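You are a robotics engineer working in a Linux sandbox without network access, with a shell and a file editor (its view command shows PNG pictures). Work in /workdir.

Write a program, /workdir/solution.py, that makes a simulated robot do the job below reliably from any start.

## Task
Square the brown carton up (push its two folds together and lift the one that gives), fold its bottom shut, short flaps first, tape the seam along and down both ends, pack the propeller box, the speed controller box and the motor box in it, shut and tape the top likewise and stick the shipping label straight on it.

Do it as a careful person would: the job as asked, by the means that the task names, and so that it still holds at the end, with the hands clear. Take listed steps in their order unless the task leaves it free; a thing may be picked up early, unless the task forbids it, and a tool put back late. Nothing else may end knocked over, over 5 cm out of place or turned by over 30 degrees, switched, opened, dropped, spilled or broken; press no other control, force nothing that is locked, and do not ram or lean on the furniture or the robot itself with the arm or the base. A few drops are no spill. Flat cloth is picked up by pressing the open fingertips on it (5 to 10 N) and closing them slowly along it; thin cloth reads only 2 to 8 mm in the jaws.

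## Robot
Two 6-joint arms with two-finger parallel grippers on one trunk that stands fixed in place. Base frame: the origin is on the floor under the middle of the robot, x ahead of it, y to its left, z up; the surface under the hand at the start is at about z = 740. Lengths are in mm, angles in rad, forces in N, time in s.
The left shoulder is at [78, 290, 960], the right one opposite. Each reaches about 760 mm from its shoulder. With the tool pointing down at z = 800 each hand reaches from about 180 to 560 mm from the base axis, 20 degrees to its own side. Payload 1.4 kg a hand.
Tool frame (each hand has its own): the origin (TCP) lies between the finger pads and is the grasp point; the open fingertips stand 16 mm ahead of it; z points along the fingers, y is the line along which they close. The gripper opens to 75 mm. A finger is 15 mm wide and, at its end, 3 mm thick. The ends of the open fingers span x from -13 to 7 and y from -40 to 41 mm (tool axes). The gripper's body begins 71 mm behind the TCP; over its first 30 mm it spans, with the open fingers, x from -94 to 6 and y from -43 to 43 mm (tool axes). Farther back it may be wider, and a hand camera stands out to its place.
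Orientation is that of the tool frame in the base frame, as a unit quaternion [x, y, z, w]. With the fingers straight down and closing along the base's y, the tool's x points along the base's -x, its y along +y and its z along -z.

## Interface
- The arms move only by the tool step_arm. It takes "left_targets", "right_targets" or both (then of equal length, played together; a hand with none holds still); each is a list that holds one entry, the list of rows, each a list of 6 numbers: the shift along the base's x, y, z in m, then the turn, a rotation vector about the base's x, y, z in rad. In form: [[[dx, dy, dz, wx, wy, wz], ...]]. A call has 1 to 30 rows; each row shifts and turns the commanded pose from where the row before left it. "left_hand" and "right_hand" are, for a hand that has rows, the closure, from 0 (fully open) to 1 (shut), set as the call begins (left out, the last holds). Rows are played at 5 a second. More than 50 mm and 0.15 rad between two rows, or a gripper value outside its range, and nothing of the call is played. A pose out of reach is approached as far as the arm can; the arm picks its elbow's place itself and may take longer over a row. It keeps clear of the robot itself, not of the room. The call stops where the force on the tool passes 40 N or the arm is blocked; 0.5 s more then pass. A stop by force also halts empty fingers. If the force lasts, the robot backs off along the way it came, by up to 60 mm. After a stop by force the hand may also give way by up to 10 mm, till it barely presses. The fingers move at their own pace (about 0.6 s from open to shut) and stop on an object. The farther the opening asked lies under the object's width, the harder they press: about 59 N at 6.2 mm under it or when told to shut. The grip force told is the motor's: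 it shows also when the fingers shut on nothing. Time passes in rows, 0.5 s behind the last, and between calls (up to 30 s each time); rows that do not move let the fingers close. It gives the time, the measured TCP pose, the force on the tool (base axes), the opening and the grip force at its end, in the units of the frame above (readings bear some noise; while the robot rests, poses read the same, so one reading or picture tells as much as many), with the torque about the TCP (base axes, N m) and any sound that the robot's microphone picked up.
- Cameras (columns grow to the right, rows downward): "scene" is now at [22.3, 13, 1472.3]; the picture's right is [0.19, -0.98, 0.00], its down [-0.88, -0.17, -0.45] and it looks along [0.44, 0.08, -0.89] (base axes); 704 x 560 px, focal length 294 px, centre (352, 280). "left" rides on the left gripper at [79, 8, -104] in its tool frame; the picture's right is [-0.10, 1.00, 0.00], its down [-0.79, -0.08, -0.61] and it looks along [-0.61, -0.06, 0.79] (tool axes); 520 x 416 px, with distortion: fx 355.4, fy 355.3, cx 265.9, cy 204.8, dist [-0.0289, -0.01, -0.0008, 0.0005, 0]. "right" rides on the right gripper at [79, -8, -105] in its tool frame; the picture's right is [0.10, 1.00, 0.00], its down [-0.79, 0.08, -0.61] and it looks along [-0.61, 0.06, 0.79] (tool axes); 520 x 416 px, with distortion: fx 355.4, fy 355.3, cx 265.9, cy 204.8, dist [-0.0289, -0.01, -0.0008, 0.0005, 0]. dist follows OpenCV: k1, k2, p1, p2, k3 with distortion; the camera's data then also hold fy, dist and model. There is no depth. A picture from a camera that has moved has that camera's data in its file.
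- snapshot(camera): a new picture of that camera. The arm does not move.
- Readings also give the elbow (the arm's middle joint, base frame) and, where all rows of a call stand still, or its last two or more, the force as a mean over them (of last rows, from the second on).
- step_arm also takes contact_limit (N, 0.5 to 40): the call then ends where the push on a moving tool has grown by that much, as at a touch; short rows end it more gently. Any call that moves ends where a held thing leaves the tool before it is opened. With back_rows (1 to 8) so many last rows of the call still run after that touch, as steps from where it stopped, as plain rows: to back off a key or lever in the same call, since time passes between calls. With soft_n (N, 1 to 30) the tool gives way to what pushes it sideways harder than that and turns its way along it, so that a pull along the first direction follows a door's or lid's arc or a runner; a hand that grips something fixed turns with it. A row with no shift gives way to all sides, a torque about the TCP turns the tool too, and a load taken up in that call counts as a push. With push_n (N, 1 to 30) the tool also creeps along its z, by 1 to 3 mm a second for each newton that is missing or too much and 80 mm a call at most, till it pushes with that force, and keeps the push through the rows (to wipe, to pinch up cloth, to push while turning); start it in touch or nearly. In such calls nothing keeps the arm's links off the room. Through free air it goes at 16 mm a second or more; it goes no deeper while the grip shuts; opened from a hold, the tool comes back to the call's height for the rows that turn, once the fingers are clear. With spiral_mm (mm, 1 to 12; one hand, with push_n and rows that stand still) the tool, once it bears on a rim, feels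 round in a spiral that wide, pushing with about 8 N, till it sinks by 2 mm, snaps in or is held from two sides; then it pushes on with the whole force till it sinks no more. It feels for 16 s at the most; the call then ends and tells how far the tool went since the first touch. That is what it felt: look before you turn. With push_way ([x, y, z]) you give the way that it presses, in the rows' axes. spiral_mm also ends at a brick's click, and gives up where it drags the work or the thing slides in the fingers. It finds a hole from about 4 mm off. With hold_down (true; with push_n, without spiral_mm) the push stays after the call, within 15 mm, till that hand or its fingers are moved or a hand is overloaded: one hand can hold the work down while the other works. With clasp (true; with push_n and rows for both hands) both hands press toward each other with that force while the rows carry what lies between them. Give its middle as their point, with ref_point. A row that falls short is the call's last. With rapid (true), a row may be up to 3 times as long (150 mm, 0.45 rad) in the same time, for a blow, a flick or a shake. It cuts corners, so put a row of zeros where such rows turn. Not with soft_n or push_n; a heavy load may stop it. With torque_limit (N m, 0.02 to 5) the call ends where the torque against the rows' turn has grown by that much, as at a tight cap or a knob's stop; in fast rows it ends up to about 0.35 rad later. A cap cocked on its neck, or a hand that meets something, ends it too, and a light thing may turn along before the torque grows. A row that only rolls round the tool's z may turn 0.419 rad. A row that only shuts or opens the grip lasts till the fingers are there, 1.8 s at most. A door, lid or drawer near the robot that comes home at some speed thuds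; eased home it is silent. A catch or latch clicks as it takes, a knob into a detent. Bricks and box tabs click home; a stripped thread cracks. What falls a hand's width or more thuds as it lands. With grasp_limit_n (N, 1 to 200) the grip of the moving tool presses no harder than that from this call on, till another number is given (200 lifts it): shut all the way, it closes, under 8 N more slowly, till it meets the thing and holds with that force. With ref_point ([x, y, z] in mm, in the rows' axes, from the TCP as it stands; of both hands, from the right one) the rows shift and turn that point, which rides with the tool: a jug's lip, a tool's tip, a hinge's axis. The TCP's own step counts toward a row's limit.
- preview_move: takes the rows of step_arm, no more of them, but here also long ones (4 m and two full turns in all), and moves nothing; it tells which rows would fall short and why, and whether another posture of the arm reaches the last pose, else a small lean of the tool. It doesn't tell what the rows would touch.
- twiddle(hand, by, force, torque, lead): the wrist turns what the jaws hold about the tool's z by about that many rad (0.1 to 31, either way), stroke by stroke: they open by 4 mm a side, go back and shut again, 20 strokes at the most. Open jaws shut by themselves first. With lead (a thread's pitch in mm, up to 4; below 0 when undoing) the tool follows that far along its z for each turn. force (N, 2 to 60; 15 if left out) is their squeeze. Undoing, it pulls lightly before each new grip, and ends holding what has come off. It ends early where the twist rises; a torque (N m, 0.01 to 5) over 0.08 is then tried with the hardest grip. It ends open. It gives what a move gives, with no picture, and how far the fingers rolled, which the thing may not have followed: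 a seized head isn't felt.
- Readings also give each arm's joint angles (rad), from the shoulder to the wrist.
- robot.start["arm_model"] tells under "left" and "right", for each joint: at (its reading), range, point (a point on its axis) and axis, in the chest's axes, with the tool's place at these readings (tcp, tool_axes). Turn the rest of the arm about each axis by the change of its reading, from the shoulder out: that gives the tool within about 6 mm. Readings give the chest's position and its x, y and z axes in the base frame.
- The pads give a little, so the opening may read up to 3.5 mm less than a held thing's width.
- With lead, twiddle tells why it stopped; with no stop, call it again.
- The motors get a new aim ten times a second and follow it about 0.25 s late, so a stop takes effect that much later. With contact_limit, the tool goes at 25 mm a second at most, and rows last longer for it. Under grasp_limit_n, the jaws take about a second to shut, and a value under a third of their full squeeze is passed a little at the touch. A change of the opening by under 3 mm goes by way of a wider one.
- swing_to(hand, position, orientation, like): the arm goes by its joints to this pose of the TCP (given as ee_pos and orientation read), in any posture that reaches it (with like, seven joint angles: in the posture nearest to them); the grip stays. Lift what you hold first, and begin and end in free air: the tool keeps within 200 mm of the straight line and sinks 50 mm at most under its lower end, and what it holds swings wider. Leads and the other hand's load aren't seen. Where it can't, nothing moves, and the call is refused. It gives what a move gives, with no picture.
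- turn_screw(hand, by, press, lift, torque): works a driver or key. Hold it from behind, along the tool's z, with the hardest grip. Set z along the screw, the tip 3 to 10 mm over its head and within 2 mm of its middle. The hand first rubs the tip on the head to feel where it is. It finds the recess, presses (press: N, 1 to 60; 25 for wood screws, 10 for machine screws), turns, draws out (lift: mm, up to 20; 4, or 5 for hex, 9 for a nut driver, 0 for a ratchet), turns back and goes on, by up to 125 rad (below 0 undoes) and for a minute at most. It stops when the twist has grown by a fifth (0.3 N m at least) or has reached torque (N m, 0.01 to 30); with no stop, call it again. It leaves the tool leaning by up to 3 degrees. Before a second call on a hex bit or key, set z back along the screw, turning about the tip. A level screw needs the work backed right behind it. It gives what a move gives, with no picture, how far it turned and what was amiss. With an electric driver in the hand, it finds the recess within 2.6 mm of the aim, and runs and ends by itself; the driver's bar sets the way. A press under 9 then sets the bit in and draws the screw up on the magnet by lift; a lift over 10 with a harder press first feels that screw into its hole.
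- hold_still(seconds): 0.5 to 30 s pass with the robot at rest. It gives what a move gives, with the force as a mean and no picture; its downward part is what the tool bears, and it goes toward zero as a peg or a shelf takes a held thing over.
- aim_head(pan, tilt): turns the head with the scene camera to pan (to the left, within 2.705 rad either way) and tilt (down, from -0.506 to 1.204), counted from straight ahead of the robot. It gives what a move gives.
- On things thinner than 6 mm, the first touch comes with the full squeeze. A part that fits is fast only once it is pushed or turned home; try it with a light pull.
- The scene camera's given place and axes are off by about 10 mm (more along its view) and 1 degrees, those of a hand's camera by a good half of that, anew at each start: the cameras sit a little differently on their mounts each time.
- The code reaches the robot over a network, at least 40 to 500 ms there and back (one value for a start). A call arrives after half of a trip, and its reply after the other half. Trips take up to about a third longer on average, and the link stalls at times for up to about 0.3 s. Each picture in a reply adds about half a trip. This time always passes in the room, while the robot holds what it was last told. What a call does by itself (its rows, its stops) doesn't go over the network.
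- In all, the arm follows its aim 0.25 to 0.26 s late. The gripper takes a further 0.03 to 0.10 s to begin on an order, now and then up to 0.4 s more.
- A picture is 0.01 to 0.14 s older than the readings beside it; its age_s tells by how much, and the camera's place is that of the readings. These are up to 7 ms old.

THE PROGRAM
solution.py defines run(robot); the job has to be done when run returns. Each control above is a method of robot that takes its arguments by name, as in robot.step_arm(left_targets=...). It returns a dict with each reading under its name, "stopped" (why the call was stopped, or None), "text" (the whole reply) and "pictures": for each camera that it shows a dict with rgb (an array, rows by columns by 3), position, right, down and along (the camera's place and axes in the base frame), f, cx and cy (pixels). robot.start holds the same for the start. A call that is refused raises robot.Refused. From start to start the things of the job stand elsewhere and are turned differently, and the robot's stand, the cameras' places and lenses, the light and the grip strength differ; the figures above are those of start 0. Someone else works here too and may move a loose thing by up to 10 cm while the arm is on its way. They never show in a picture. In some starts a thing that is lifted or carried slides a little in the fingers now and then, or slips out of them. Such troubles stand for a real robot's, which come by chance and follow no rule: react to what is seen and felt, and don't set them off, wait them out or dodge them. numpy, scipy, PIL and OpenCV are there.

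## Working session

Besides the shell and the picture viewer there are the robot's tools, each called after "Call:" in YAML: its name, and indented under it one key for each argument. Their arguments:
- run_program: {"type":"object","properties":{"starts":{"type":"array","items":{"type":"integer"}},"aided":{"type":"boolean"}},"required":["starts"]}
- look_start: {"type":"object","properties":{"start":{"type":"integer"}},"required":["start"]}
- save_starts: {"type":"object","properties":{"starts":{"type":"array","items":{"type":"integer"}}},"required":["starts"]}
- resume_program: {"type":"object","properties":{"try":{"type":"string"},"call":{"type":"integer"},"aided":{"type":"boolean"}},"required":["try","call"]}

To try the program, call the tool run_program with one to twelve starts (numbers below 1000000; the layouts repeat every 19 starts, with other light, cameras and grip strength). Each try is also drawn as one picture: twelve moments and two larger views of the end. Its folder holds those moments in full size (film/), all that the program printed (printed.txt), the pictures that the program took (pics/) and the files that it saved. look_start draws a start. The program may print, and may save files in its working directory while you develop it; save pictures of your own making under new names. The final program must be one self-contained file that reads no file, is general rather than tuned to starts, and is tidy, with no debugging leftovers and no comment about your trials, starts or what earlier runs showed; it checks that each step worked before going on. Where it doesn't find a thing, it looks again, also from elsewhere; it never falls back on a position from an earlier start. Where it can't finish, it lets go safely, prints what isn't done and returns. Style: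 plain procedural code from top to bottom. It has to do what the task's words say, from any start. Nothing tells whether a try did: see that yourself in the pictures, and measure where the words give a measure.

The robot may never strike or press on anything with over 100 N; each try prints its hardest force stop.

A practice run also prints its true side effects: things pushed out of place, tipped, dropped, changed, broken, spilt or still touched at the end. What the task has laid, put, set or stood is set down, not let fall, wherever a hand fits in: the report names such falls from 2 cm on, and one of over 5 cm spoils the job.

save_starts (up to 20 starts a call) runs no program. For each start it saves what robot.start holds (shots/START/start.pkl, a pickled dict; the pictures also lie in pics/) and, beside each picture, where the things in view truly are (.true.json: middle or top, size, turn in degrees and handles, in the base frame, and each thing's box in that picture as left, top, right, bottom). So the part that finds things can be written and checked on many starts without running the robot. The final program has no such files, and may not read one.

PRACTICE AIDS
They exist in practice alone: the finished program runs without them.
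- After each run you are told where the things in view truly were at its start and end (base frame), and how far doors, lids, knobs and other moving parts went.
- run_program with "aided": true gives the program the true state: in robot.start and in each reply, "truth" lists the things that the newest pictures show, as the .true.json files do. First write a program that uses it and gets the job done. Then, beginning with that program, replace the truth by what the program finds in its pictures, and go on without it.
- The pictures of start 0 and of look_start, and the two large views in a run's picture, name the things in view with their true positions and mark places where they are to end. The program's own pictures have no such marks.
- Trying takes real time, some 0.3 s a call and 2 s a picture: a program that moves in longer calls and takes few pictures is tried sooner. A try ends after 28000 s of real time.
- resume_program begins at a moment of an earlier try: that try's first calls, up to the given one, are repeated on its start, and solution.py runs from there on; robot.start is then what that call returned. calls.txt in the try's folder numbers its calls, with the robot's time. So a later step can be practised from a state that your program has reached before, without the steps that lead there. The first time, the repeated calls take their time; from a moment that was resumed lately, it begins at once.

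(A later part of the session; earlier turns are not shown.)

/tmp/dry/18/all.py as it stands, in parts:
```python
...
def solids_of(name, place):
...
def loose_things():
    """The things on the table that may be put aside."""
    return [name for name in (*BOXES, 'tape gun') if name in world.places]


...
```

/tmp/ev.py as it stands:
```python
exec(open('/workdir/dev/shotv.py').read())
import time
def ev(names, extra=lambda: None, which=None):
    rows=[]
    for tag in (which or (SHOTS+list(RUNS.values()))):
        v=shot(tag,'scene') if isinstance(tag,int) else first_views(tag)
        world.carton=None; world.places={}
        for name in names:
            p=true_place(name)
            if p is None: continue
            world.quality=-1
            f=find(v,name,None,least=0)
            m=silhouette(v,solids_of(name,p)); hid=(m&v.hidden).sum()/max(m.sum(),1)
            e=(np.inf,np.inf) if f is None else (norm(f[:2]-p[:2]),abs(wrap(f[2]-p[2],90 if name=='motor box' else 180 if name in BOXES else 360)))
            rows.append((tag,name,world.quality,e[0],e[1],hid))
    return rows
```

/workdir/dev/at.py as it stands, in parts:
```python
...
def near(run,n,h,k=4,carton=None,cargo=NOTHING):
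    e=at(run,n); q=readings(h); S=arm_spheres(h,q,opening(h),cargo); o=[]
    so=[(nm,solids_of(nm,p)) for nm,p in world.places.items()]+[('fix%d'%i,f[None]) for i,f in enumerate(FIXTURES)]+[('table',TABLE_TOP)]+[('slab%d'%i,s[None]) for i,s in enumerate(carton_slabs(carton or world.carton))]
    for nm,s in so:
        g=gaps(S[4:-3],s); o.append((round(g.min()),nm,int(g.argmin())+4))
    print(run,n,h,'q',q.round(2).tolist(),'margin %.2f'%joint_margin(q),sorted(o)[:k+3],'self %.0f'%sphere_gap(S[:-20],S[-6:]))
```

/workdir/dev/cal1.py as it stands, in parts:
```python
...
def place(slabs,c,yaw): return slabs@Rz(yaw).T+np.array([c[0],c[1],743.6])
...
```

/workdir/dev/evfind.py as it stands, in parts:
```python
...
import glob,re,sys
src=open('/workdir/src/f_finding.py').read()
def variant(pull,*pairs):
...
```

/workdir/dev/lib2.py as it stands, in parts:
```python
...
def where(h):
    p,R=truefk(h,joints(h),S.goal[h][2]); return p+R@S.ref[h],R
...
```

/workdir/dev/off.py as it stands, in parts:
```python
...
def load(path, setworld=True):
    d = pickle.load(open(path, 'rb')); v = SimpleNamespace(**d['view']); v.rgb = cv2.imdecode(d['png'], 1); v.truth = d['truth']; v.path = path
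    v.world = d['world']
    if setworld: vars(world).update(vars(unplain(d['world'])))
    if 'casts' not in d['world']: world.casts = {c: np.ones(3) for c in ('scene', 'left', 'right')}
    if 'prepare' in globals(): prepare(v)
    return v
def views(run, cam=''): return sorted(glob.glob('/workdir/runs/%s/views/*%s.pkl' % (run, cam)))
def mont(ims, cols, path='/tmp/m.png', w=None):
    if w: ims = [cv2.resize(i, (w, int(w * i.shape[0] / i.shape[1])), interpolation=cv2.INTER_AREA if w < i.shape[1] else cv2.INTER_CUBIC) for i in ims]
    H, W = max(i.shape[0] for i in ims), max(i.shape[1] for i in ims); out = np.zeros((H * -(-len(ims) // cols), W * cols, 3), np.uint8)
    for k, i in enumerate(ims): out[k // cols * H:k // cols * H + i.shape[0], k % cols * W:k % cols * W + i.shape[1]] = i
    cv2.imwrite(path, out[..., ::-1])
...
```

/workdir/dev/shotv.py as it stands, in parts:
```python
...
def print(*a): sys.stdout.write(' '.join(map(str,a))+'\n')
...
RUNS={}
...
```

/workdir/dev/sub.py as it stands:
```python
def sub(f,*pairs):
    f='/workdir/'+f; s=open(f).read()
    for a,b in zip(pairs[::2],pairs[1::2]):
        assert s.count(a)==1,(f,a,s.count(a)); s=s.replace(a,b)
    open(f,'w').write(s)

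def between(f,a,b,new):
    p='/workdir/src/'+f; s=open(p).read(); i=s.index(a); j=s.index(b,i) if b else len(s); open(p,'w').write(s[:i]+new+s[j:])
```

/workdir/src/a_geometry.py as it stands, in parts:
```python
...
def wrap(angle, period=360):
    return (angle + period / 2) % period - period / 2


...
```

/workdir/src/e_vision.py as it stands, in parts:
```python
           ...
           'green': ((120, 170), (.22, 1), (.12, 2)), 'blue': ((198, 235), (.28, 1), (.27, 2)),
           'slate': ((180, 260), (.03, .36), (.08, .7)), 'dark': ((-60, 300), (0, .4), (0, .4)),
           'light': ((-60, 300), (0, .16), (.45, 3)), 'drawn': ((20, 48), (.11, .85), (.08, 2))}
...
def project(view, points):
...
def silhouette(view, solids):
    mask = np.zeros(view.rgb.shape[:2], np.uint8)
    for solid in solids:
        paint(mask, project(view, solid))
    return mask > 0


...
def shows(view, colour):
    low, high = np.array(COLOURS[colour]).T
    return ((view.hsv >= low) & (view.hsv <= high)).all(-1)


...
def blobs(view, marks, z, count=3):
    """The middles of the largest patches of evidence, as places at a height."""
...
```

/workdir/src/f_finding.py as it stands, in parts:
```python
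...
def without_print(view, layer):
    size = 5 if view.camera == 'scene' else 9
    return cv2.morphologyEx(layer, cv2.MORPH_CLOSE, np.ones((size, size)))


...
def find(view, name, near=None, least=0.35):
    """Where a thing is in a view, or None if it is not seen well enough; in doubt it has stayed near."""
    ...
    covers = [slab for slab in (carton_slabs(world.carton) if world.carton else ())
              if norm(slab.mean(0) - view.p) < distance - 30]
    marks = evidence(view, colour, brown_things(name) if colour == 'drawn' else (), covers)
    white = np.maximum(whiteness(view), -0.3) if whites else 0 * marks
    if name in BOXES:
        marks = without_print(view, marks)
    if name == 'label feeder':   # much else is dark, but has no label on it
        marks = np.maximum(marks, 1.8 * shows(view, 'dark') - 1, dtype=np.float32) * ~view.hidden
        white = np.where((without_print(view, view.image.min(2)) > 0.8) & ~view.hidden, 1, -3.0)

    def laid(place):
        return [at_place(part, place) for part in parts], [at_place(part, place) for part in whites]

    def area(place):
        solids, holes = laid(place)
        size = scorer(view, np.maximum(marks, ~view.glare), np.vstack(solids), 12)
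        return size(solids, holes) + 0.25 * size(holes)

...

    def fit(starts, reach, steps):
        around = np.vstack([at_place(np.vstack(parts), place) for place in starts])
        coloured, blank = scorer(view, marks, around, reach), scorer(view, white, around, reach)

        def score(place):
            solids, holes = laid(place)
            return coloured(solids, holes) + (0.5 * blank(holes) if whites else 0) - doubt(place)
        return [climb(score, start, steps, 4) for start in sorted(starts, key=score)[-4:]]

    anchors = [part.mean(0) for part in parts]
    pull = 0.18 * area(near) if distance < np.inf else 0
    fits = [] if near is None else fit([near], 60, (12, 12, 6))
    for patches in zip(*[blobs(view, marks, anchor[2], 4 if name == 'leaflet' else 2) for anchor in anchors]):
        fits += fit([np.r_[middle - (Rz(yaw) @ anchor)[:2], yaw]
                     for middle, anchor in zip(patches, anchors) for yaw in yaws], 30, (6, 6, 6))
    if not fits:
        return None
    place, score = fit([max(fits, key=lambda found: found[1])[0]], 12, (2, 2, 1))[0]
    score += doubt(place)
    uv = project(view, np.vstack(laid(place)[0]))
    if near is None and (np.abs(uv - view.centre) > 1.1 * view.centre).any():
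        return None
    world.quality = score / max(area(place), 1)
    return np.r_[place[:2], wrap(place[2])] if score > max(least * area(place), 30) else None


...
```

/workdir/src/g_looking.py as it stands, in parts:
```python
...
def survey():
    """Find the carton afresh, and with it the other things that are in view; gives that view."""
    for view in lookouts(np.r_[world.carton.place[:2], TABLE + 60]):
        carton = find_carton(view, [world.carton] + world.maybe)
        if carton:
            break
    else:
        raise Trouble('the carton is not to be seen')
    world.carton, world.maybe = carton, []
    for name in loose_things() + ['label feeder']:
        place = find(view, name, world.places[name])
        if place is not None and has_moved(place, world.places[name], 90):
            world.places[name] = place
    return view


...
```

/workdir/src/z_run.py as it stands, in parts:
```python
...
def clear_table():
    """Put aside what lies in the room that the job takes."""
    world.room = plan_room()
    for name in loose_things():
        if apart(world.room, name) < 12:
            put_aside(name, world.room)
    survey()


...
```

```bash
cd /workdir; cat src/k_taping.py
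```

```text
# ------------------------------------------------------------------ taping

TAPING_GRASP = gun_grasp(15, 180)
GUN_UPRIGHT = np.array([[0, 0, -1], [0, -1, 0], [-1, 0, 0.0]])
HOLD_DOWN = 11.0


def top_of(carton):
    return carton_slabs(carton)[:4, :, 2].max() + CARD / 2


def roller_goal(carton, along, height, tilt, push=0, down=0):
    """The gun's roller so far along the seam and over the top, with its handle tilted ahead."""
    held = holding('tape gun', TAPING_GRASP)
    return held._replace(p=np.array([0, along, top_of(carton) + height]), R=Rx(-tilt) @ GUN_UPRIGHT @ held.R,
                         point=(GUN_ROLLER + GUN_HEIGHT * UP - held.p) @ held.R,
                         force=push * LEFT - down * UP)


def straddle_goal(carton, angle, down=0, push=0):
    """The left fingers, one on each long flap, as those stand at an angle."""
    height = top_of(carton) + 7.5 * sin(42) + 55 * cos(angle) + CARD / 2 * (sin(angle) - 1)
    jaws = min(2 * (71.8 - 55 * sin(angle) + CARD / 2 * cos(angle)), 75)
    return Goal(np.array([0, 65, height]), tool(0, 0, -42, -90), TIP, jaws, push * LEFT - down * UP)


def steady_goal(carton, down=0, push=0):
    """The left fingers on the far edge of the top, out of the gun's way."""
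    return Goal(np.array([58, 60, top_of(carton)]), tool(-140, 50), HEEL, 0.0, push * LEFT - down * UP)


def taping(carton):
    def pose(left, *roller):
        return {'left': left, 'right': roller_goal(carton, *roller)}
    first, second = straddle_goal(carton, 90, HOLD_DOWN), steady_goal(carton, HOLD_DOWN)
    return [{None: [pose(second, 117, -45, 56, -5.5), pose(first, -117, -52, -25, 5.5),
                    pose(second, 150, -30, 45), pose(second, 117, -45, 32, -4),
                    pose(backed(straddle_goal(carton, 36), 0, 50), -145, 30, -15),
                    pose(first, -135, -52, -25), pose(first, -40, 10, 0, 1, 7),
                    pose(backed(second, 0, 40), -40, 10, 0, 1, 7), pose(second, 30, 10, 20, 1, 7),
                    pose(second, 88, 10, 50, 0, 7), {'body': carton_body(carton)}]}]


def ready_gun():
    """Lay the gun where it is out of the way and can be taken up for taping."""
    for tries in range(6):
        seek('tape gun')
        easy = grasp_ease('tape gun', 'right', TAPING_GRASP, world.places['tape gun'][None])[0]
        if easy > (0.25 if tries else 0.5):
            return
        round_carton = carton_body(world.carton) + [*world.carton.place[:2], 0, 100]
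        if not put_aside('tape gun', round_carton) and easy <= 0.25:
            drag_gun()
    raise Trouble('the tape gun cannot be taken up')


def roll(*stops, **options):
    work(*[{'right': roller_goal(world.carton, *stop)} for stop in stops], **options)


def hold(*goals, **options):
    work(*[{'left': goal} for goal in goals], **options)


def check_roller(stretch):
    """The roller has kept to its track, and tape has been heard to come off the roll on this stretch."""
    if 'rip' in world.heard:
        world.taped.add(stretch)
    across, along, height = lag('right')
    if max(abs(across), abs(height), along, -along / 2) > 16:   # the soft arm may let it run ahead
        raise Trouble('the roller has left its track on the ' + stretch)
    if stretch not in world.taped:
        raise Trouble('the tape does not stick to the ' + stretch)
    world.heard = []


def hold_flaps_down():
    """Press both long flaps shut with the left fingers, while the gun waits at the right end."""
    carton = world.carton
    flaps = list(upper_flaps(carton)[1])
    first = max(carton.flaps[flaps].min(), 36)
    approach({'left': backed(straddle_goal(carton, first), 0, 50),
              'right': roller_goal(carton, -145, 30, -15)})
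    hold(backed(straddle_goal(carton, first), 0, 15), rest=2)
    settle('left', within=3)
    hold(backed(straddle_goal(carton, first), 0, 3), rest=2)
    world.maybe = [with_flaps(carton, flaps, 90)]
    for angle in (45, 55, 65, 75, 90):
        if angle > first or angle == 90:
            hold(straddle_goal(carton, angle, HOLD_DOWN * sin(angle)), step=6, rest=2)
            if norm(lag('left')) > 30:
                raise Trouble('a finger has missed its flap')
    if abs(lag('left')[2]) > 10:
        raise Trouble('the long flaps do not lie shut')


def tape_right_end():
    carton = world.carton
    roll((-135, -52, -25), step=12, rest=3)
    settle('right')
    roll((-118, -52, -25), step=5)
    world.heard = []
    work(*[{'left': straddle_goal(carton, 90, HOLD_DOWN, push),
            'right': roller_goal(carton, -117, -52, -25, press)}
           for push, press in ((0, 2), (-2.5, 5.5))], rest=3)
    roll((-117, -15, -25, 5.5), step=5, rest=2)
    check_roller('right end')
    work({'left': straddle_goal(carton, 90, HOLD_DOWN), 'right': roller_goal(carton, -117, -13, -25, 1)})


def tape_along_seam():
    """Start the tape on the top, where it then holds the flaps; move the left hand aside and roll on."""
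    carton = world.carton
    roll((-119, 8, -22), (-116, 24, -18), (-93, 22, -12), step=4, rest=2)
    settle('right')
    if lag('right')[1] > 6:
        raise Trouble('the roller does not get onto the top')
    roll((-93, 11, -12), (-93, 10, -12, 0.5, 2), (-93, 10, -12, 1, 7), step=4, rest=3)
    roll((-70, 10, -5, 1, 7), (-40, 10, 0, 1, 7), step=5, rest=2)
    check_roller('seam')

    hold(straddle_goal(carton, 90), rest=2)
    hold(backed(straddle_goal(carton, 90), 30, 25), step=6)
    world.carton, world.maybe = world.maybe[0], [carton]
    travel(left=placed(backed(steady_goal(carton), 0, 40), carton.place))
    hold(backed(steady_goal(carton), 0, 1), step=8, rest=2)
    hold(steady_goal(carton, HOLD_DOWN), rest=2)
    roll((-10, 10, 8, 1, 7), (30, 10, 20, 1, 7), (60, 10, 35, 1, 7), (88, 10, 50, 0, 7),
         step=5, turn=3, rest=2)
    check_roller('seam')


def tape_left_end():
    """Roll down the end, and tilt the gun back until its blade cuts the tape."""
    carton = world.carton
    world.arms['right'].trim = np.zeros(6)
    roll((92, 10, 52, 0, 1), (112, 14, 55), (123, 6, 56), (121, -10, 56), step=4, rest=2)
    settle('right')
    world.heard = []
    work(*[{'left': steady_goal(carton, HOLD_DOWN, push),
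            'right': roller_goal(carton, 117, -10, 56, press, 0.5)}
           for push, press in ((0, -2), (2.5, -5.5))], rest=3)
    roll((117, -45, 56, -5.5, 0.5), step=4, rest=2)
    check_roller('left end')
    for tilt in (48, 40, 32, 26):
        if 'snap' not in world.heard:
            roll((117, -45, tilt, -4), turn=2.3, rest=2)
    if 'snap' not in world.heard:
        raise Trouble('the tape is not cut')
    work({'left': steady_goal(carton, HOLD_DOWN), 'right': roller_goal(carton, 121, -45, 38)})
    roll((150, -30, 45), step=8)
    hold(steady_goal(carton), backed(steady_goal(carton), 20, 40), step=8)
    park(left=5)
    roll((150, 50, 40))


def check_tape(view):
    """All along the seam, the top has to be of a deeper colour than on both sides of it."""
    carton = world.carton

    def colour(xs, ys):
        uv = project(view, at_place(grid(xs, ys, [top_of(carton)]), carton.place)).astype(np.float32)
        red, _, blue = cv2.remap(view.image, uv[None], None, cv2.INTER_LINEAR)[0].mean(0)
        return red / blue

    for along in range(-98, 98, 14):
        ys = np.arange(along, along + 14)
        if colour(np.arange(-14, 15), ys) < 1.35 * colour(np.r_[-60:-34, 34:60], ys):
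            raise Trouble('the tape does not cover the whole seam')


def tape_seam():
    bend_long_flaps()
    ready_gun()
    arrange(taping, TAPING_PLACES)
    seek('tape gun')
    pick('tape gun', 'right', TAPING_GRASP)
    hold_flaps_down()
    tape_right_end()
    tape_along_seam()
    tape_left_end()
    put('tape gun', 'right', *world.arms['right'].taken)
    check_tape(survey())
    world.taped = set()


# ------------------------------------------------------------------ packing

# For each box, in the order of packing: its middle across and along the carton, how far ahead of
# it and how deep the fingertips hold it, and the hand's pitch and lean. The hand with its camera
# is nearly as long as the carton and the wrist has to clear the far flap, which leaves little choice.
STOWAGE = {'propeller box': (40, 0, 10, 14, 5, 19),
           'speed controller box': (-18, -59, 22, 12, -18, -2),
           'motor box': (-21, 18, -13, 12, 0, -6)}
BETWEEN_ARMS = grid((280, 340), (40, 110), [TABLE], [65])


def stowing_grasp(name, yaw):
    ahead, depth, pitch = STOWAGE[name][2:5]
    return box_grasp(name, yaw, pitch, ahead, depth)


def stow_goal(name, way_round, height=0):
    """A box in the hand, so high over its place in the carton."""
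    across, along, _, _, _, lean = STOWAGE[name]
    held = holding(name, stowing_grasp(name, 0))
    lean = np.interp(height, (110, 180), (lean, max(lean, 10)))
    R = Ry(-lean) @ Rz(90 * way_round)
    floor = TABLE + 2 * CARD + BOXES[name][1] / 2 * abs(sin(lean))
    p = [across, way_round * along, floor] + R @ (held.p - TABLE * UP)
    p[0] -= across * min(height / 160, 1)
    return held._replace(p=p + height * UP, R=R @ held.R)


def packing(carton):
    """The stowage may be turned end for end, until the first box is in."""
    ways_round = [world.way_round] if world.packed else [-1, 1]
    walls = carton_slabs(carton._replace(place=ZERO))
    return [{way_round: [{'right': stow_goal(name, way_round, height), 'walls': walls}
                         for name in STOWAGE if name not in world.packed for height in (0, 110, 180)]
             for way_round in ways_round}, {None: [{'body': carton_body(carton)}]}]


def lies_in_carton(name, view):
    """Whether a view down into the carton shows a box's colour there."""
    inside = silhouette(view, [carton_slabs(world.carton)[:4].reshape(-1, 3)])
    seen = cv2.erode((shows(view, BOX_COLOURS[name]) & inside).astype(np.uint8), np.ones((3, 3))).sum()
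    world.quality = seen / inside.sum()
    return seen > 0.002 * inside.sum()


def stowing_ease(name, places):
    """The ease of taking a box from some places as it has to be held for stowing, by grasp and place."""
    return np.array([grasp_ease(name, 'right', stowing_grasp(name, yaw), places) for yaw in box_yaws(name)])


def take_for_stowing(name):
    """Pick a box up with the right hand; if need be, first lay it out for that between the arms."""
    for tries in range(7):
        seek(name)
        easy = stowing_ease(name, world.places[name][None])[:, 0]
        if easy.max() > (0.25 if tries else 0.5):
            return pick(name, 'right', stowing_grasp(name, box_yaws(name)[easy.argmax()]))
        spots = spots_for(name)
        worth = np.clip(stowing_ease(name, spots).max(0) - 0.35, 0, 0.8)
        if not relocate(name, spots, worth, least=0.5) and easy.max() <= 0.25:
            others = [other for other in loose_things() if other != name and apart(BETWEEN_ARMS, other) < 0]
            if not (any(put_aside(other, BETWEEN_ARMS) for other in others) or relocate(name, spots, worth)):
                break
    raise Trouble('the %s is out of reach' % name)


def pack_box(name):
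    world.way_round = way_round = arrange(packing, PACKING_PLACES)[0]
    take_for_stowing(name)

    jaws = BOXES[name][1] + 8
    approach({'right': stow_goal(name, way_round, 180)})
    settle('right', within=3)
    check_hold('right')
    work(*[{'right': stow_goal(name, way_round, height)} for height in (160, 110, 40)], step=12)
    let_go('right', placed(stow_goal(name, way_round), world.carton.place), jaws)
    world.packed = world.packed + [name]
    work(*[{'right': stow_goal(name, way_round, height)._replace(jaws=jaws, cargo=NOTHING)}
           for height in (40, 110, 160, 180)], step=15, rest=3)
    if not lies_in_carton(name, take('right')):
        world.packed = world.packed[:-1]
        raise Trouble('the %s is not in the carton' % name)
    survey()


def pack():
    if world.carton.place[1] > PACKING_PLACES[:, 1].max() + 15:
        carry(packing, PACKING_PLACES)
    for name in STOWAGE:
        if name not in world.packed:
            pack_box(name)


# ------------------------------------------------------------------ labelling

def label_goal(style, height=2, jaws=0.0):
    """The fingers at the label's near end, in a frame that lies at that end and runs along it."""
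    yaw, pitch, roll = style
    return Goal(np.array([16.0, 0, height]), tool(yaw, pitch, 0, roll), TIP, jaws)


def with_label(goal):
    spheres = np.array([[ahead, 0, 0] for ahead in (25, 60)]) @ goal.R + TIP
    return goal._replace(cargo=Cargo('label', 0.0, 0.0, ZERO, np.c_[spheres, [30, 30]]))


def peeling(style):
    """Up to the label, round its end, and up and back with it; about the feeder's place."""
    goal = shifted(label_goal(style, jaws=30.0), LABEL_END)
    return [shifted(goal, [-45, 0, 50]), shifted(goal, [-34, 0, 0]), goal] + [
        shifted(goal, by, jaws=0.0) for by in ([-4, 0, 13], [-14, 0, 38], [-29, 0, 68], [-45, 0, 105])]


def label_place(hand, side):
    """Where the label's near end is to lie: lengthwise on the top, beside the seam."""
    return np.array([side * 31, -SIDE[hand] * 50, SIDE[hand] * 90])


def laying_pose(carton, style, height=6):
    hand, grasp, side, _ = style
    goal = label_goal(grasp, top_of(carton) + height)
    return {hand: placed(with_label(goal) if height > 20 else goal, label_place(hand, side))}


def pressing_pose(carton, style, along, across=0, height=0, down=0):
    hand, _, side, (yaw, pitch) = style
    R = tool(yaw, pitch)
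    p = np.array([along, across, top_of(carton) + tip_depth(R, UP) + height])
    return {OTHER[hand]: placed(Goal(p, R, TIP, 0.0, -down * UP), label_place(hand, side))}


def label_grasps():
    """The few best ways to take the label off the feeder, or the way in which it is held."""
    if world.label_grasp:
        return [world.label_grasp]
    grasps = [(hand, (yaw, pitch, roll)) for hand in HANDS for yaw in (0, -25, 25) for pitch in (60, 48)
              for roll in (90, -90)]
    eases = [ease([{hand: goal} for goal in peeling(grasp)], world.places['label feeder'][None],
                  obstacles('label feeder', 'carton'))[0] for hand, grasp in grasps]
    scores = [min(easy, 1) - abs(grasp[0]) / 100 - (60 - grasp[1]) / 50
              for easy, (hand, grasp) in zip(eases, grasps)]
    return [grasps[i] for i in np.argsort(scores)[::-1][:3] if scores[i] > max(scores) - 0.35]


def labelling(carton):
    grasps = label_grasps()
    styles = [(hand, grasp, side, press) for hand, grasp in grasps for side in (1, -1)
              for press in ((150, 25), (-150, 25), (-100, 25), (100, 25))]
    at_feeder = room_of([{hand: goal} for hand, grasp in grasps for goal in peeling(grasp)[:3]],
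                        world.places['label feeder'])
    return [{style: [{**laying_pose(carton, style), **pressing_pose(carton, style, 76, down=5)},
                     laying_pose(carton, style, 80), pressing_pose(carton, style, 10, height=40),
                     hovering(laying_pose(carton, style), 70)] for style in styles},
            {None: [{'body': carton_body(carton), 'walls': carton_slabs(carton._replace(place=ZERO)),
                     'clear of': at_feeder + [0, 0, 0, 10]}]}]


def white_share(view, solid):
    marks = whiteness(view)[silhouette(view, [solid])]
    return (marks > 0).sum() / max((marks != 0).sum(), 1)


def take_label():
    """Pinch the label where it stands out from the feeder, and peel it off."""
    seek('label feeder')
    hand, grasp = arrange(labelling, LABELLING_PLACES)[0][:2]
    seek('label feeder')
    place = world.places['label feeder']
    way = [placed(goal, place) for goal in peeling(grasp)]
    travel(**{hand: way[0]})
    seen = find(take('scene'), 'label feeder', place, least=0.15)
    if seen is not None and norm(seen[:2] - place[:2]) > 25:
        raise Trouble('the feeder has been moved')
    move(rest=2, **{hand: way[1]})
    settle(hand)
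    move(step=8, rest=3, **{hand: way[2]})
    if norm(lag(hand)) > 10:
        raise Trouble('the fingers do not get to the label')
    grip(hand, 10.0, 7)   # gently at first, as the label is stiff where it leaves the feeder
    move(rest=4, **{hand: shifted(way[2], 5 * UP, jaws=0.0)})
    move(step=5, **{hand: way[3:-1] + [with_label(way[-1])]})
    world.label_grasp = hand, grasp
    if white_share(survey(), at_place(LABEL, place)) > 0.5:
        world.label_grasp = None
        move(**{hand: world.arms[hand].goal._replace(jaws=30.0, cargo=NOTHING)})
        raise Trouble('the label is still on the feeder')


def lay_label():
    """Lower the label onto the top, pin its far end with the other hand, and let go of it."""
    carton = world.carton
    world.label_style = style = best_styles(labelling(carton), carton.place)[0][0]
    hand = style[0]
    approach(laying_pose(carton, style, 80))
    work(laying_pose(carton, style, 40), rest=2)
    settle(hand)
    work(laying_pose(carton, style), step=5, rest=2)
    travel(**{OTHER[hand]: placed(pressing_pose(carton, style, 76, height=40)[OTHER[hand]], carton.place)})
    work(pressing_pose(carton, style, 76), step=8, rest=2)
    work(pressing_pose(carton, style, 76, down=5), rest=3)
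    goal = world.arms[hand].goal._replace(jaws=15.0, cargo=NOTHING)
    back = Rz(carton.place[2]) @ (-SIDE[hand] * LEFT)
    move(rest=3, **{hand: shifted(goal, 6 * UP)})
    move(step=5, **{hand: [shifted(goal, 6 * UP + 25 * back), shifted(goal, 40 * UP + 60 * back)]})
    work(pressing_pose(carton, style, 76), pressing_pose(carton, style, 76, height=40))
    survey()


def label_on_carton(view):
    """Where the label's near end lies on the carton's top, and how it is turned there."""
    carton, (hand, _, side, _) = world.carton, world.label_style
    shape = block((0, 100), (-30, 30), [top_of(carton)])

    def laid(place):
        return at_place(at_place(shape, place), carton.place)
    score = scorer(view, whiteness(view), laid(label_place(hand, side)), 50)
    place = climb(lambda place: score([laid(place)]), label_place(hand, side), (8, 8, 6))[0]
    if white_share(view, laid(place)) < 0.7:
        raise Trouble('the label does not lie on the top')
    return place


def press_label():
    """Press the label down in its middle and at its corners, and check that it lies straight."""
    carton, style = world.carton, world.label_style
    approach(pressing_pose(carton, style, 45, height=40))
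    for along, across in ((45, 0), (88, -18), (88, 18), (12, -18), (12, 18)):
        work(*[pressing_pose(carton, style, along, across, height, down)
               for height, down in ((12, 0), (0, 0), (0, 5), (0, 5), (0, 5), (0, 0), (12, 0))], step=8)
    work(pressing_pose(carton, style, 12, 18, 50))
    if abs(wrap(label_on_carton(survey())[2], 90)) > 8:
        raise Trouble('the label is not straight')
```

```bash
cd /workdir; cat src/i_handling.py
```

```text
# ------------------------------------------------------------------ picking and putting

GUN_GRASPS = ((0, 0), (15, 0), (30, 0), (45, 0), (0, 180), (15, 180))   # pitch and roll


def gun_grasp(pitch, roll, lean=0):
    """The open fingers astride the handle, as near to the roll as their backs allow."""
    p = np.array([-38 if roll else -54, -16.5, GUN_HEIGHT + 2])
    return Goal(p, tool(0, pitch, lean, roll), jaws=48.0)


def box_grasp(name, yaw, pitch, ahead=0, depth=18):
    """The open fingers astride a box, with the camera toward yaw and the tips so far ahead."""
    width, height = BOXES[name][1:]
    return Goal(Rz(yaw) @ [ahead, 0, TABLE + height - depth], tool(yaw, pitch, 0, 180), TIP,
                min(width + 20, 75.0), squeeze=BOX_SQUEEZE)


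def holding(name, grasp):
    """A grasp, in the thing's own frame, shut on that thing."""
    tcp = grasp.p - grasp.R @ grasp.point
    if name in BOXES:
        spheres = body_of(solids_of(name, ZERO))
        width, mass, middle = BOXES[name][1], BOX_MASS, spheres[:, :3].mean(0)
    else:
        spheres = GUN_SPHERES + [0, 0, GUN_HEIGHT, 0]
        width, mass, middle = GUN_HANDLE, GUN_MASS, GUN_MIDDLE + GUN_HEIGHT * UP
    spheres = np.c_[(spheres[:, :3] - tcp) @ grasp.R, spheres[:, 3]]
    return grasp._replace(jaws=0.0, cargo=Cargo(name, width, mass, (middle - tcp) @ grasp.R, spheres))


def box_yaws(name):
    return range(0, 360, 90 if BOXES[name][0] == BOXES[name][1] else 180)


def grasp_ease(name, hand, grasp, places):
    """The ease of taking a thing from some places or of putting it there; less where that has failed."""
    lifted = shifted(holding(name, grasp), 60 * UP, jaws=grasp.jaws)
    poses = [{hand: goal} for goal in (grasp, backed(grasp, 75), lifted)]
    easy, goals = ease(poses, places, obstacles(name), slack=4), placed(grasp, places)
    for failed in world.arms[hand].failed:
        alike = (norm(goals.p - failed.p, axis=1) < 25) & (norm(goals.R - failed.R, axis=(1, 2)) < 0.5)
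        easy[alike] = 0.35 * np.minimum(easy[alike], 1)
    return easy


def holds(hand, cargo):
    return abs(opening(hand) + 1.5 - cargo.width) < 4.5


def check_hold(hand):
    cargo = world.arms[hand].goal.cargo
    if not holds(hand, cargo):
        raise Trouble('the %s is not in the hand' % cargo.name)


def come_over(name, hand, grasp):
    """Bring the open hand over a thing, following it if it has been moved; gives its place."""
    period = np.array([2000, 2000, 360 // len(box_yaws(name)) if name in BOXES else 360])
    for _ in range(3):
        place = world.places[name]
        travel(rest=3, **{hand: backed(placed(grasp, place), 75)})
        seen = find(take(hand), name, place, least=0.3)
        if seen is None:
            break
        seen = place + wrap(seen - place, period)
        if not has_moved(seen, place):
            return seen if name in BOXES else place
        world.places[name] = seen
        if grasp_ease(name, hand, grasp, seen[None])[0] < 0.2:
            break
    raise Trouble('the %s is not where it was seen' % name)


def pick(name, hand, grasp):
    arm = world.arms[hand]
    arm.failed.append(placed(grasp, world.places[name]))   # until it has worked
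    place = come_over(name, hand, grasp)
    world.homes.setdefault(name, place)
    goal = placed(grasp, place)
    move(rest=2, **{hand: goal})
    settle(hand)
    if norm(measured(hand).p - goal.p) > 6:
        raise Trouble('the fingers do not get round the ' + name)
    grip(hand, 0.0, grasp.squeeze)
    held = placed(holding(name, grasp), place)
    if not holds(hand, held.cargo):
        grip(hand, grasp.jaws)
        raise Trouble('the fingers have missed the ' + name)
    arm.taken = grasp, world.places.pop(name)
    move(**{hand: [held, shifted(held, 60 * UP)]})
    check_hold(hand)
    arm.failed.pop()


def let_go(hand, goal, jaws):
    """Lower the cargo the last bit to a goal, until it rests, and open the fingers."""
    move(rest=2, **{hand: shifted(goal, 8 * UP)})
    settle(hand, within=3)
    check_hold(hand)
    move(step=4, **{hand: shifted(goal, force=-UP)})
    move(rest=2, **{hand: goal._replace(cargo=NOTHING)})
    grip(hand, jaws, goal.squeeze)


def put(name, hand, grasp, place):
    arm, goal = world.arms[hand], placed(holding(name, grasp), place)
    arm.failed.append(goal)
    travel(**{hand: shifted(goal, 60 * UP)})
    let_go(hand, goal, grasp.jaws)
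    world.places[name] = place
    move(step=15, **{hand: backed(arm.goal, 75)})
    arm.failed.pop()


def spots_for(name):
    """The free places on the table that a thing could be put in."""
    if name in BOXES:
        spots = grid(range(220, 600, 25), range(-300, 300, 25), range(-180, 180, 20))
    else:
        spots = grid(range(300, 600, 25), range(-720, -400, 25), range(-30, 91, 10))
    points = at_place(body_of(solids_of(name, ZERO))[:, :3], spots[:, None])
    spheres = np.insert(points, 3, 0, axis=-1)
    low, high = points.min(1), points.max(1)
    free = (low[:, 0] > world.front) & (high[:, 1] < 310) & (low[:, 1] > world.right)
    return spots[free][gaps(spheres[free], obstacles(name)).min(-1) > 25]


def grasps_for(name):
    """The ways to hold a thing. A box is held close to an end only when all else has failed."""
    if name not in BOXES:
        return [gun_grasp(pitch, roll) for pitch, roll in GUN_GRASPS]
    half = BOXES[name][0] / 2
    behind, before = (8 - half, half - 8) if world.last_resort else (max(20 - half, -35), half - 20)
    return [box_grasp(name, yaw, pitch, ahead) for ahead in sorted(range(60, -61, -15), key=abs)
            for yaw in box_yaws(name) for pitch in (0, -15, 15, -30, 30)
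            if behind < ahead < before and (pitch < 30 or half + ahead < 58)]   # the hand clears its rear


def relocate(name, spots, worth, least=0.2):
    """Move a thing to one of some spots: one that is easy and worth much, and near if possible."""
    seek(name)
    place, best = world.places[name], (0,)
    good = np.flatnonzero(worth > 0)
    good = good[np.argsort(norm(spots[good] - place, axis=1) / 2000 - worth[good])[:400]]
    spots, worth = spots[good], worth[good] * (1 - norm(spots[good] - place, axis=1) / 3000)
    for hand in HANDS:
        for grasp in grasps_for(name):
            first = grasp_ease(name, hand, grasp, place[None])[0]
            if first > least and len(spots) and min(first, 1.2) * 0.9 * worth.max() > best[0]:
                last = grasp_ease(name, hand, grasp, spots)
                score = min(first, 1.2) * np.minimum(last - least, 0.9) * worth
                if score.max() > best[0]:
                    best = score.max(), hand, grasp, spots[score.argmax()]
    if not best[0]:
        return False
    hand, grasp, spot = best[1:]
    pick(name, hand, grasp)
    put(name, hand, grasp, spot)
    return True


def drag_gun():
    """Slide the gun toward the robot by its handle, where the hand cannot get at it to lift it."""
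    name, ways = 'tape gun', []
    place, others = world.places[name], obstacles(name)
    for lean in (-20, 20, -35, 35):
        for goal in (placed(gun_grasp(pitch, roll, lean), place) for pitch, roll in GUN_GRASPS):
            for turn in (0, -40, 40):
                by = 75 * Rz(turn) @ unit((SHOULDER['right'] - goal.p) * [1, 1, 0])
                way = [backed(goal, 60), goal, shifted(goal, by), backed(shifted(goal, by), 60)]
                easy = ease([{'right': goal} for goal in way], ZERO[None], others, slack=4)[0]
                room = gaps(body_of(solids_of(name, place + by)), others).min()
                ways.append((min(easy, room / 15, 0.8) - abs(turn) / 1000, way, by))
    easy, way, by = max(ways, key=lambda found: found[0])
    if easy <= 0:
        raise Trouble('the tape gun is out of reach')
    world.homes.setdefault(name, place)
    travel(right=way[0])
    move(rest=2, right=way[1])
    grip('right', 0.0, 9)
    move(step=6, rest=2, right=way[2]._replace(jaws=0.0, squeeze=9, force=4 * unit(by)))
    adopt('right')
    world.places[name] = place + (world.arms['right'].goal.p - way[1].p) * [1, 1, 0]
    grip('right', way[1].jaws)
    move(right=backed(world.arms['right'].goal, 60))


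def out_of(room, name, spots):
    """For each spot, 1 if a thing there is well out of some room, down to 0 if it is in the way."""
    low = room[room[:, 2] - room[:, 3] < TABLE + 90]
    distances = np.array([gaps(low, solids_of(name, spot)).min(initial=200) for spot in spots])
    return np.clip((distances - 18) / 25, 0, 1)


def put_aside(name, room):
    """Move a thing out of some room; the gun best goes where it is easily taken up for taping."""
    spots = spots_for(name)
    worth = out_of(room, name, spots) * (0.3 + 0.7 * out_of(world.room, name, spots))
    if name not in BOXES:
        stretch = norm((placed(TAPING_GRASP, spots).p - SHOULDER['right'])[:, :2], axis=1)
        worth *= np.interp(stretch, (480, 550), (1, 0.5))
        worth *= np.clip(grasp_ease(name, 'right', TAPING_GRASP, spots) - 0.55, 0.04, 0.6)
    return relocate(name, spots, worth)


def apart(room, name):
    return gaps(room, solids_of(name, world.places[name])).min()


def make_room(room):
    """Put aside a thing that lies in some room, or one that hems it in; tell whether one was moved."""
    blocking = [name for name in loose_things() if apart(room, name) < 12]
    if any(put_aside(name, room) for name in blocking):
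        return True
    for name in blocking:
        if apart(room, name) < 0:
            around = body_of(solids_of(name, world.places[name])) + [0, 0, 0, 60]
            if any(put_aside(other, np.vstack([room, around])) for other in loose_things()
                   if other != name and apart(around, other) < 12):
                return True
            raise Trouble('the %s is in the way' % name)
    return False


def put_down(hand):
    """Put what a hand holds where it was taken from or, if that is too hard, on a free spot near by."""
    name, (grasp, taken) = world.arms[hand].goal.cargo.name, world.arms[hand].taken
    spots = np.vstack([taken, spots_for(name)])
    easy = np.minimum(grasp_ease(name, hand, grasp, spots), 1) - norm(spots - taken, axis=1) / 2000
    put(name, hand, grasp, taken if easy[0] > 0.2 else spots[easy.argmax()])


def withdraw():
    """Let go of the work, draw the hands back, and put down what they hold."""
    for hand in HANDS:
        adopt(hand)
        goal = world.arms[hand].goal
        if goal.cargo.mass and not holds(hand, goal.cargo):   # a slip is no fault of the hand's pose
            world.places[goal.cargo.name], world.arms[hand].failed = np.r_[goal.p[:2], 0], []
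            goal = goal._replace(cargo=NOTHING)
        if not goal.cargo.name:
            move(rest=4, **{hand: goal._replace(jaws=np.clip(opening(hand) + 10, 26, 75))})
        goal = world.arms[hand].goal
        ways = [backed(goal, back, up) for back, up in ((50, 20), (25, 50), (0, 50), (20, 0), (0, 0))]
        move(**{hand: next(way for way in ways if solve(hand, way)[1] > 0 or way is ways[-1])})
    park()
    for hand in HANDS:
        renew_aim(hand)
    for hand in HANDS:
        if world.arms[hand].goal.cargo.mass:
            put_down(hand)
            park()
```

```bash
cd /workdir; python3 - <<'EOF'
exec(open('/workdir/dev/sub.py').read())
sub('src/f_finding.py',"""        white = np.where((without_print(view, view.image.min(2)) > 0.8) & ~view.hidden, 1, -3.0)
""","""        white = np.where(without_print(view, view.image.min(2)) > 0.8, 1, -3.0)
        white[view.hidden] = -3 if near is None else 0
""","""    uv = project(view, np.vstack(laid(place)[0]))
    if near is None and (np.abs(uv - view.centre) > 1.1 * view.centre).any():
        return None
""","""    cut_off = (np.abs(project(view, np.vstack(laid(place)[0])) - view.centre) > 1.1 * view.centre).any()
    if cut_off and near is None:
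        return None
""")
sub('src/g_looking.py',"for name in loose_things() + ['label feeder']:","for name in loose_things():")
EOF
cat > /tmp/ev5.py <<'EOF'
exec(open('/tmp/ev.py').read())
rows=[]
for run in list(RUNS.values())[-40:]:
    ps=views(run,'scene'); out=open('/workdir/runs/%s/out.txt'%run).read()
    L=[]
    for p in ps:
        w=pickle.load(open(p,'rb'))['world']
        if 'label feeder' in w['places'] and not w.get('label_grasp') and 'front' in w: L.append(p)
    for p in L[:1]+L[-3:]:
        v=load(p); near=world.places['label feeder']; world.quality=-1
        f=find(v,'label feeder',near,least=0.15)
        m=silhouette(v,solids_of('label feeder',near)); hid=(m&v.hidden).sum()/max(m.sum(),1)
        rows.append((p[14:],world.quality,0 if f is None else norm(f[:2]-near[:2]),0 if f is None else abs(wrap(f[2]-near[2])),hid))
print(len(rows),np.percentile([r[2] for r in rows],[50,90,99]))
for r in sorted(rows,key=lambda r:-r[2])[:12]: print(r[0],'q %.2f  err %.0f %.0f hid %.2f'%r[1:])
print('low q')
for r in sorted([r for r in rows if r[4]<0.1],key=lambda r:r[1])[:8]: print(r[0],'q %.2f  err %.0f %.0f hid %.2f'%r[1:])
EOF
timeout 570 python3 /tmp/ev5.py
```

```text
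160 [  0.7   3.  591. ]
064_start128/views/0470_scene.pkl q 0.44  err 592 73 hid 1.00
064_start128/views/0469_scene.pkl q 0.43  err 591 74 hid 1.00
064_start128/views/0468_scene.pkl q 0.43  err 591 73 hid 1.00
064_start128/views/0096_scene.pkl q 0.49  err 590 74 hid 1.00
064_start121/views/0685_scene.pkl q 0.79  err 566 84 hid 0.11
064_start121/views/0682_scene.pkl q 0.58  err 492 80 hid 0.00
064_start121/views/0683_scene.pkl q 0.64  err 489 85 hid 0.00
059_start66/views/0606_scene.pkl q 0.41  err 475 109 hid 0.49
064_start121/views/0070_scene.pkl q 0.56  err 428 96 hid 0.00
064_start120/views/0635_scene.pkl q 0.25  err 252 65 hid 0.59
050_start8/views/0588_scene.pkl q 0.44  err 11 90 hid 0.00
050_start8/views/0587_scene.pkl q 0.44  err 9 90 hid 0.00
low q
050_start8/views/0604_scene.pkl q 0.44  err 9 90 hid 0.00
050_start8/views/0587_scene.pkl q 0.44  err 9 90 hid 0.00
050_start8/views/0588_scene.pkl q 0.44  err 11 90 hid 0.00
064_start121/views/0070_scene.pkl q 0.56  err 428 96 hid 0.00
061_start108/views/0448_scene.pkl q 0.57  err 1 1 hid 0.00
061_start108/views/0438_scene.pkl q 0.58  err 1 0 hid 0.00
064_start121/views/0682_scene.pkl q 0.58  err 492 80 hid 0.00
061_start108/views/0070_scene.pkl q 0.61  err 1 0 hid 0.00
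```

```bash
cd /workdir; cat > /tmp/ev6.py <<'EOF'
exec(open('/tmp/ev.py').read())
ims=[]
for p in ('064_start121/views/0685','064_start121/views/0682','064_start121/views/0070','059_start66/views/0606','064_start120/views/0635','050_start8/views/0588'):
    v=load('/workdir/runs/'+p+'_scene.pkl'); near=world.places['label feeder']; f=find(v,'label feeder',near,least=0.15)
    im=v.rgb.copy(); s=shows(v,'slate'); im[s]=im[s]//2+np.uint8([0,100,0]); im[v.hidden]=im[v.hidden]//2+np.uint8([0,0,100])
    for s in solids_of('label feeder',f): cv2.polylines(im,[cv2.convexHull(project(v,s).astype(np.int32))],True,(255,0,0),2)
    ims.append(im); print(p,f,near)
mont(ims,3,w=500)
EOF
python3 /tmp/ev6.py
```

```text
064_start121/views/0685 [608.2 548.4 -84. ] [492.7  -5.3   0. ]
064_start121/views/0682 [636.5 465.8 -80.5] [493.2  -5.2  -0.5]
064_start121/views/0070 [512.1 422.1 -96.5] [493.2  -5.2  -0.5]
059_start66/views/0606 [586.3 532.3 -82.6] [528.2  60.9  26.5]
064_start120/views/0635 [211.2 217.8  86. ] [422.   79.8  21.2]
050_start8/views/0588 [ 582.6  157.9 -111. ] [571.8 154.3 -21.5]
```

View /tmp/m.png

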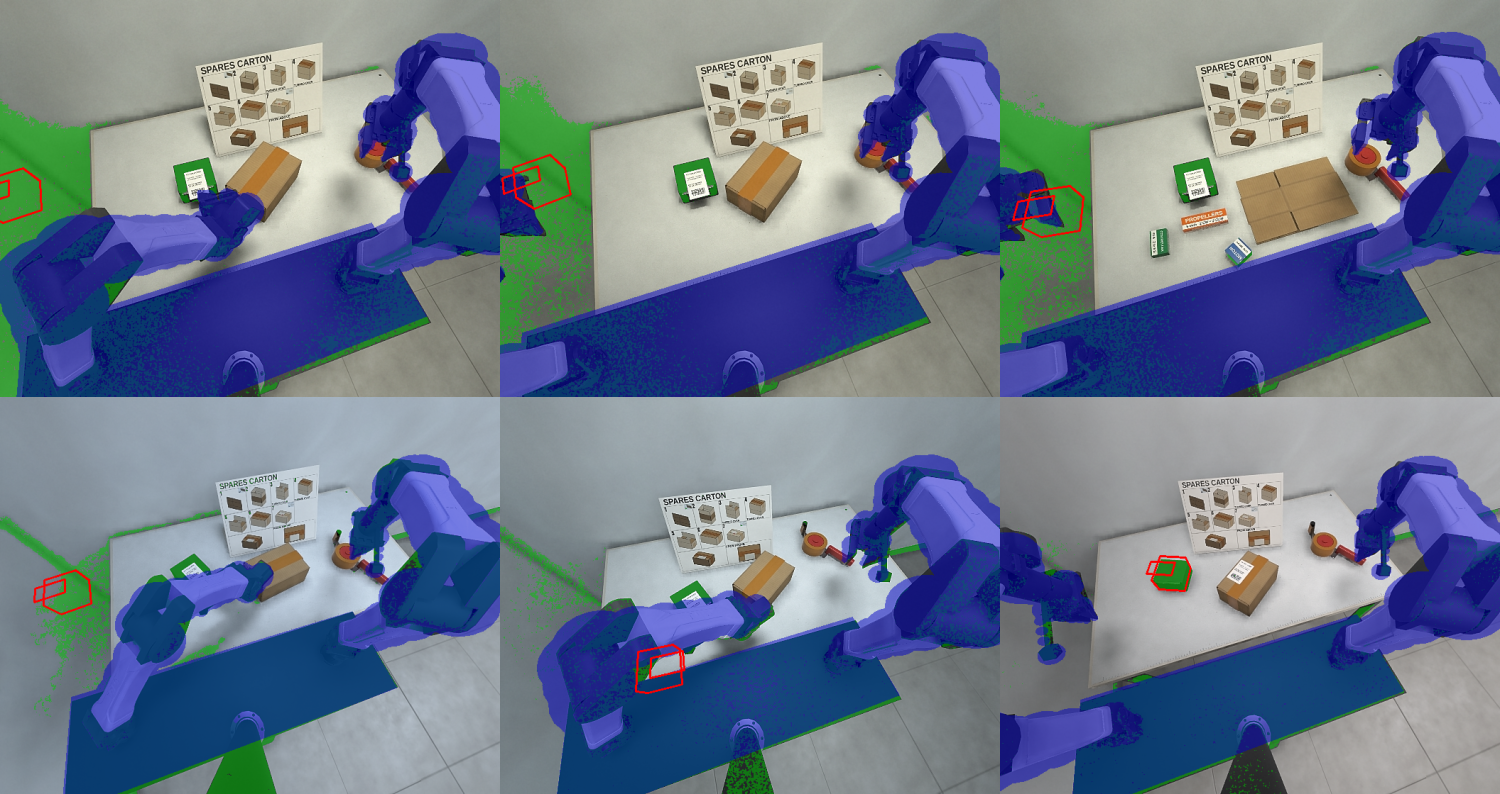

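```bash
cd /workdir; python3 - <<'EOF'
exec(open('/workdir/dev/sub.py').read())
sub('src/f_finding.py',"""    cut_off = (np.abs(project(view, np.vstack(laid(place)[0])) - view.centre) > 1.1 * view.centre).any()
    if cut_off and near is None:
        return None
""","",
"""    def fit(starts, reach, steps):
""","""    def is_credible(place):
        if near is None:   # a first sight has to be of the whole thing
            return (np.abs(project(view, np.vstack(sum(laid(place), []))) - view.centre) < view.centre).all()
        return name != 'label feeder' or norm(place[:2] - near[:2]) < 130

    def fit(starts, reach, steps):
""","""    for patches in zip(*[blobs(view, marks, anchor[2], 4 if name == 'leaflet' else 2) for anchor in anchors]):
""","""    for patches in zip(*[blobs(view, marks, anchor[2], 4 // min(len(parts), 2) if False else count) for anchor in anchors]):
""","""    if not fits:
        return None
""","""    fits = [found for found in fits if is_credible(found[0])]
    if not fits:
        return None
""")
sub('src/f_finding.py',"4 // min(len(parts), 2) if False else count","count","""    anchors = [part.mean(0) for part in parts]
""","""    anchors, count = [part.mean(0) for part in parts], 4 if colour in ('slate', 'drawn') else 2
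""")
sub('src/e_vision.py',"'slate': ((180, 260), (.03, .36), (.08, .7))","'slate': ((190, 250), (.04, .36), (.08, .66))")
EOF
(timeout 570 python3 /tmp/ev5.py > /tmp/o1.txt 2>&1 &); timeout 570 python3 /tmp/ev4.py; cat /tmp/o1.txt
```

```text
13 left q 0.44  err 403 70 hid 0.00 [368.4 430.8  70.2]
28 right q 0.34  err 388 42 hid 0.22 [ 745.3 -265.2   66.8]
1004 left q 0.34  err 481 92 hid 0.00 [701.3 470.8  90. ]
1043 right q 0.33  err 312 72 hid 0.81 [ 759.5 -118.4   72.5]
6 right q 0.31  err 473 101 hid 0.00 [ 797.7 -188.7  -79. ]
1050 right q 0.29  err 367 30 hid 0.79 [ 831.4 -177.3   36. ]
1038 left q 0.25  err 80 87 hid 0.60 [543.1 139.3  69.6]
1083 right q 0.25  err 40 39 hid 0.58 [463.7 165.8 -38.9]
31 right q 0.25  err 575 65 hid 1.00 [ 832.  -279.5  -81.9]
1087 right q 0.24  err 443 107 hid 0.48 [ 841.1 -245.3  123.1]
26 right q 0.22  err 519 74 hid 0.00 [ 872.1 -363.5  -73.5]
1091 scene q 0.18  err 103 125 hid 0.69 [674.6 161.8 103. ]
1028 right q 0.18  err 426 58 hid 0.54 [ 828.  -224.3   58.5]
1073 scene q 0.17  err 114 56 hid 0.72 [641.3  45.7  81. ]
visible 115 median q 0.73
   1077 scene q 0.37  err 8 1 hid 0.00
   1098 scene q 0.41  err 15 1 hid 0.00
   1043 scene q 0.43  err 14 2 hid 0.00
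   064_start128 scene q 0.46  err 2 0 hid 0.00
   1062 scene q 0.55  err 7 2 hid 0.00
   059_start63 scene q 0.55  err 6 1 hid 0.00
   061_start108 scene q 0.56  err 9 1 hid 0.00
   1015 scene q 0.58  err 17 1 hid 0.10
   064_start121 scene q 0.58  err 18 0 hid 0.00
   1089 scene q 0.59  err 8 0 hid 0.09
160 [ 0.7  1.8 10. ]
050_start8/views/0588_scene.pkl q 0.41  err 12 90 hid 0.00
050_start8/views/0587_scene.pkl q 0.42  err 11 90 hid 0.00
050_start8/views/0604_scene.pkl q 0.41  err 10 90 hid 0.00
059_start69/views/0579_scene.pkl q 0.64  err 8 1 hid 0.00
064_start132/views/0614_scene.pkl q 0.44  err 4 1 hid 0.33
053_start42/views/0627_scene.pkl q 0.54  err 2 1 hid 0.29
059_start71/views/0631_scene.pkl q 0.57  err 2 0 hid 0.30
059_start67/views/0684_scene.pkl q 0.55  err 2 0 hid 0.21
057_start47/views/0069_scene.pkl q 0.72  err 2 1 hid 0.00
064_start118/views/0607_scene.pkl q 0.57  err 2 1 hid 0.28
059_start69/views/0580_scene.pkl q 0.64  err 2 0 hid 0.00
051_start57/views/0544_scene.pkl q 0.32  err 2 1 hid 0.13
low q
050_start8/views/0604_scene.pkl q 0.41  err 10 90 hid 0.00
050_start8/views/0588_scene.pkl q 0.41  err 12 90 hid 0.00
050_start8/views/0587_scene.pkl q 0.42  err 11 90 hid 0.00
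061_start108/views/0448_scene.pkl q 0.53  err 1 0 hid 0.00
061_start108/views/0438_scene.pkl q 0.53  err 1 0 hid 0.00
061_start108/views/0428_scene.pkl q 0.55  err 1 0 hid 0.00
064_start132/views/0069_scene.pkl q 0.55  err 0 1 hid 0.00
061_start108/views/0070_scene.pkl q 0.56  err 1 0 hid 0.00
```

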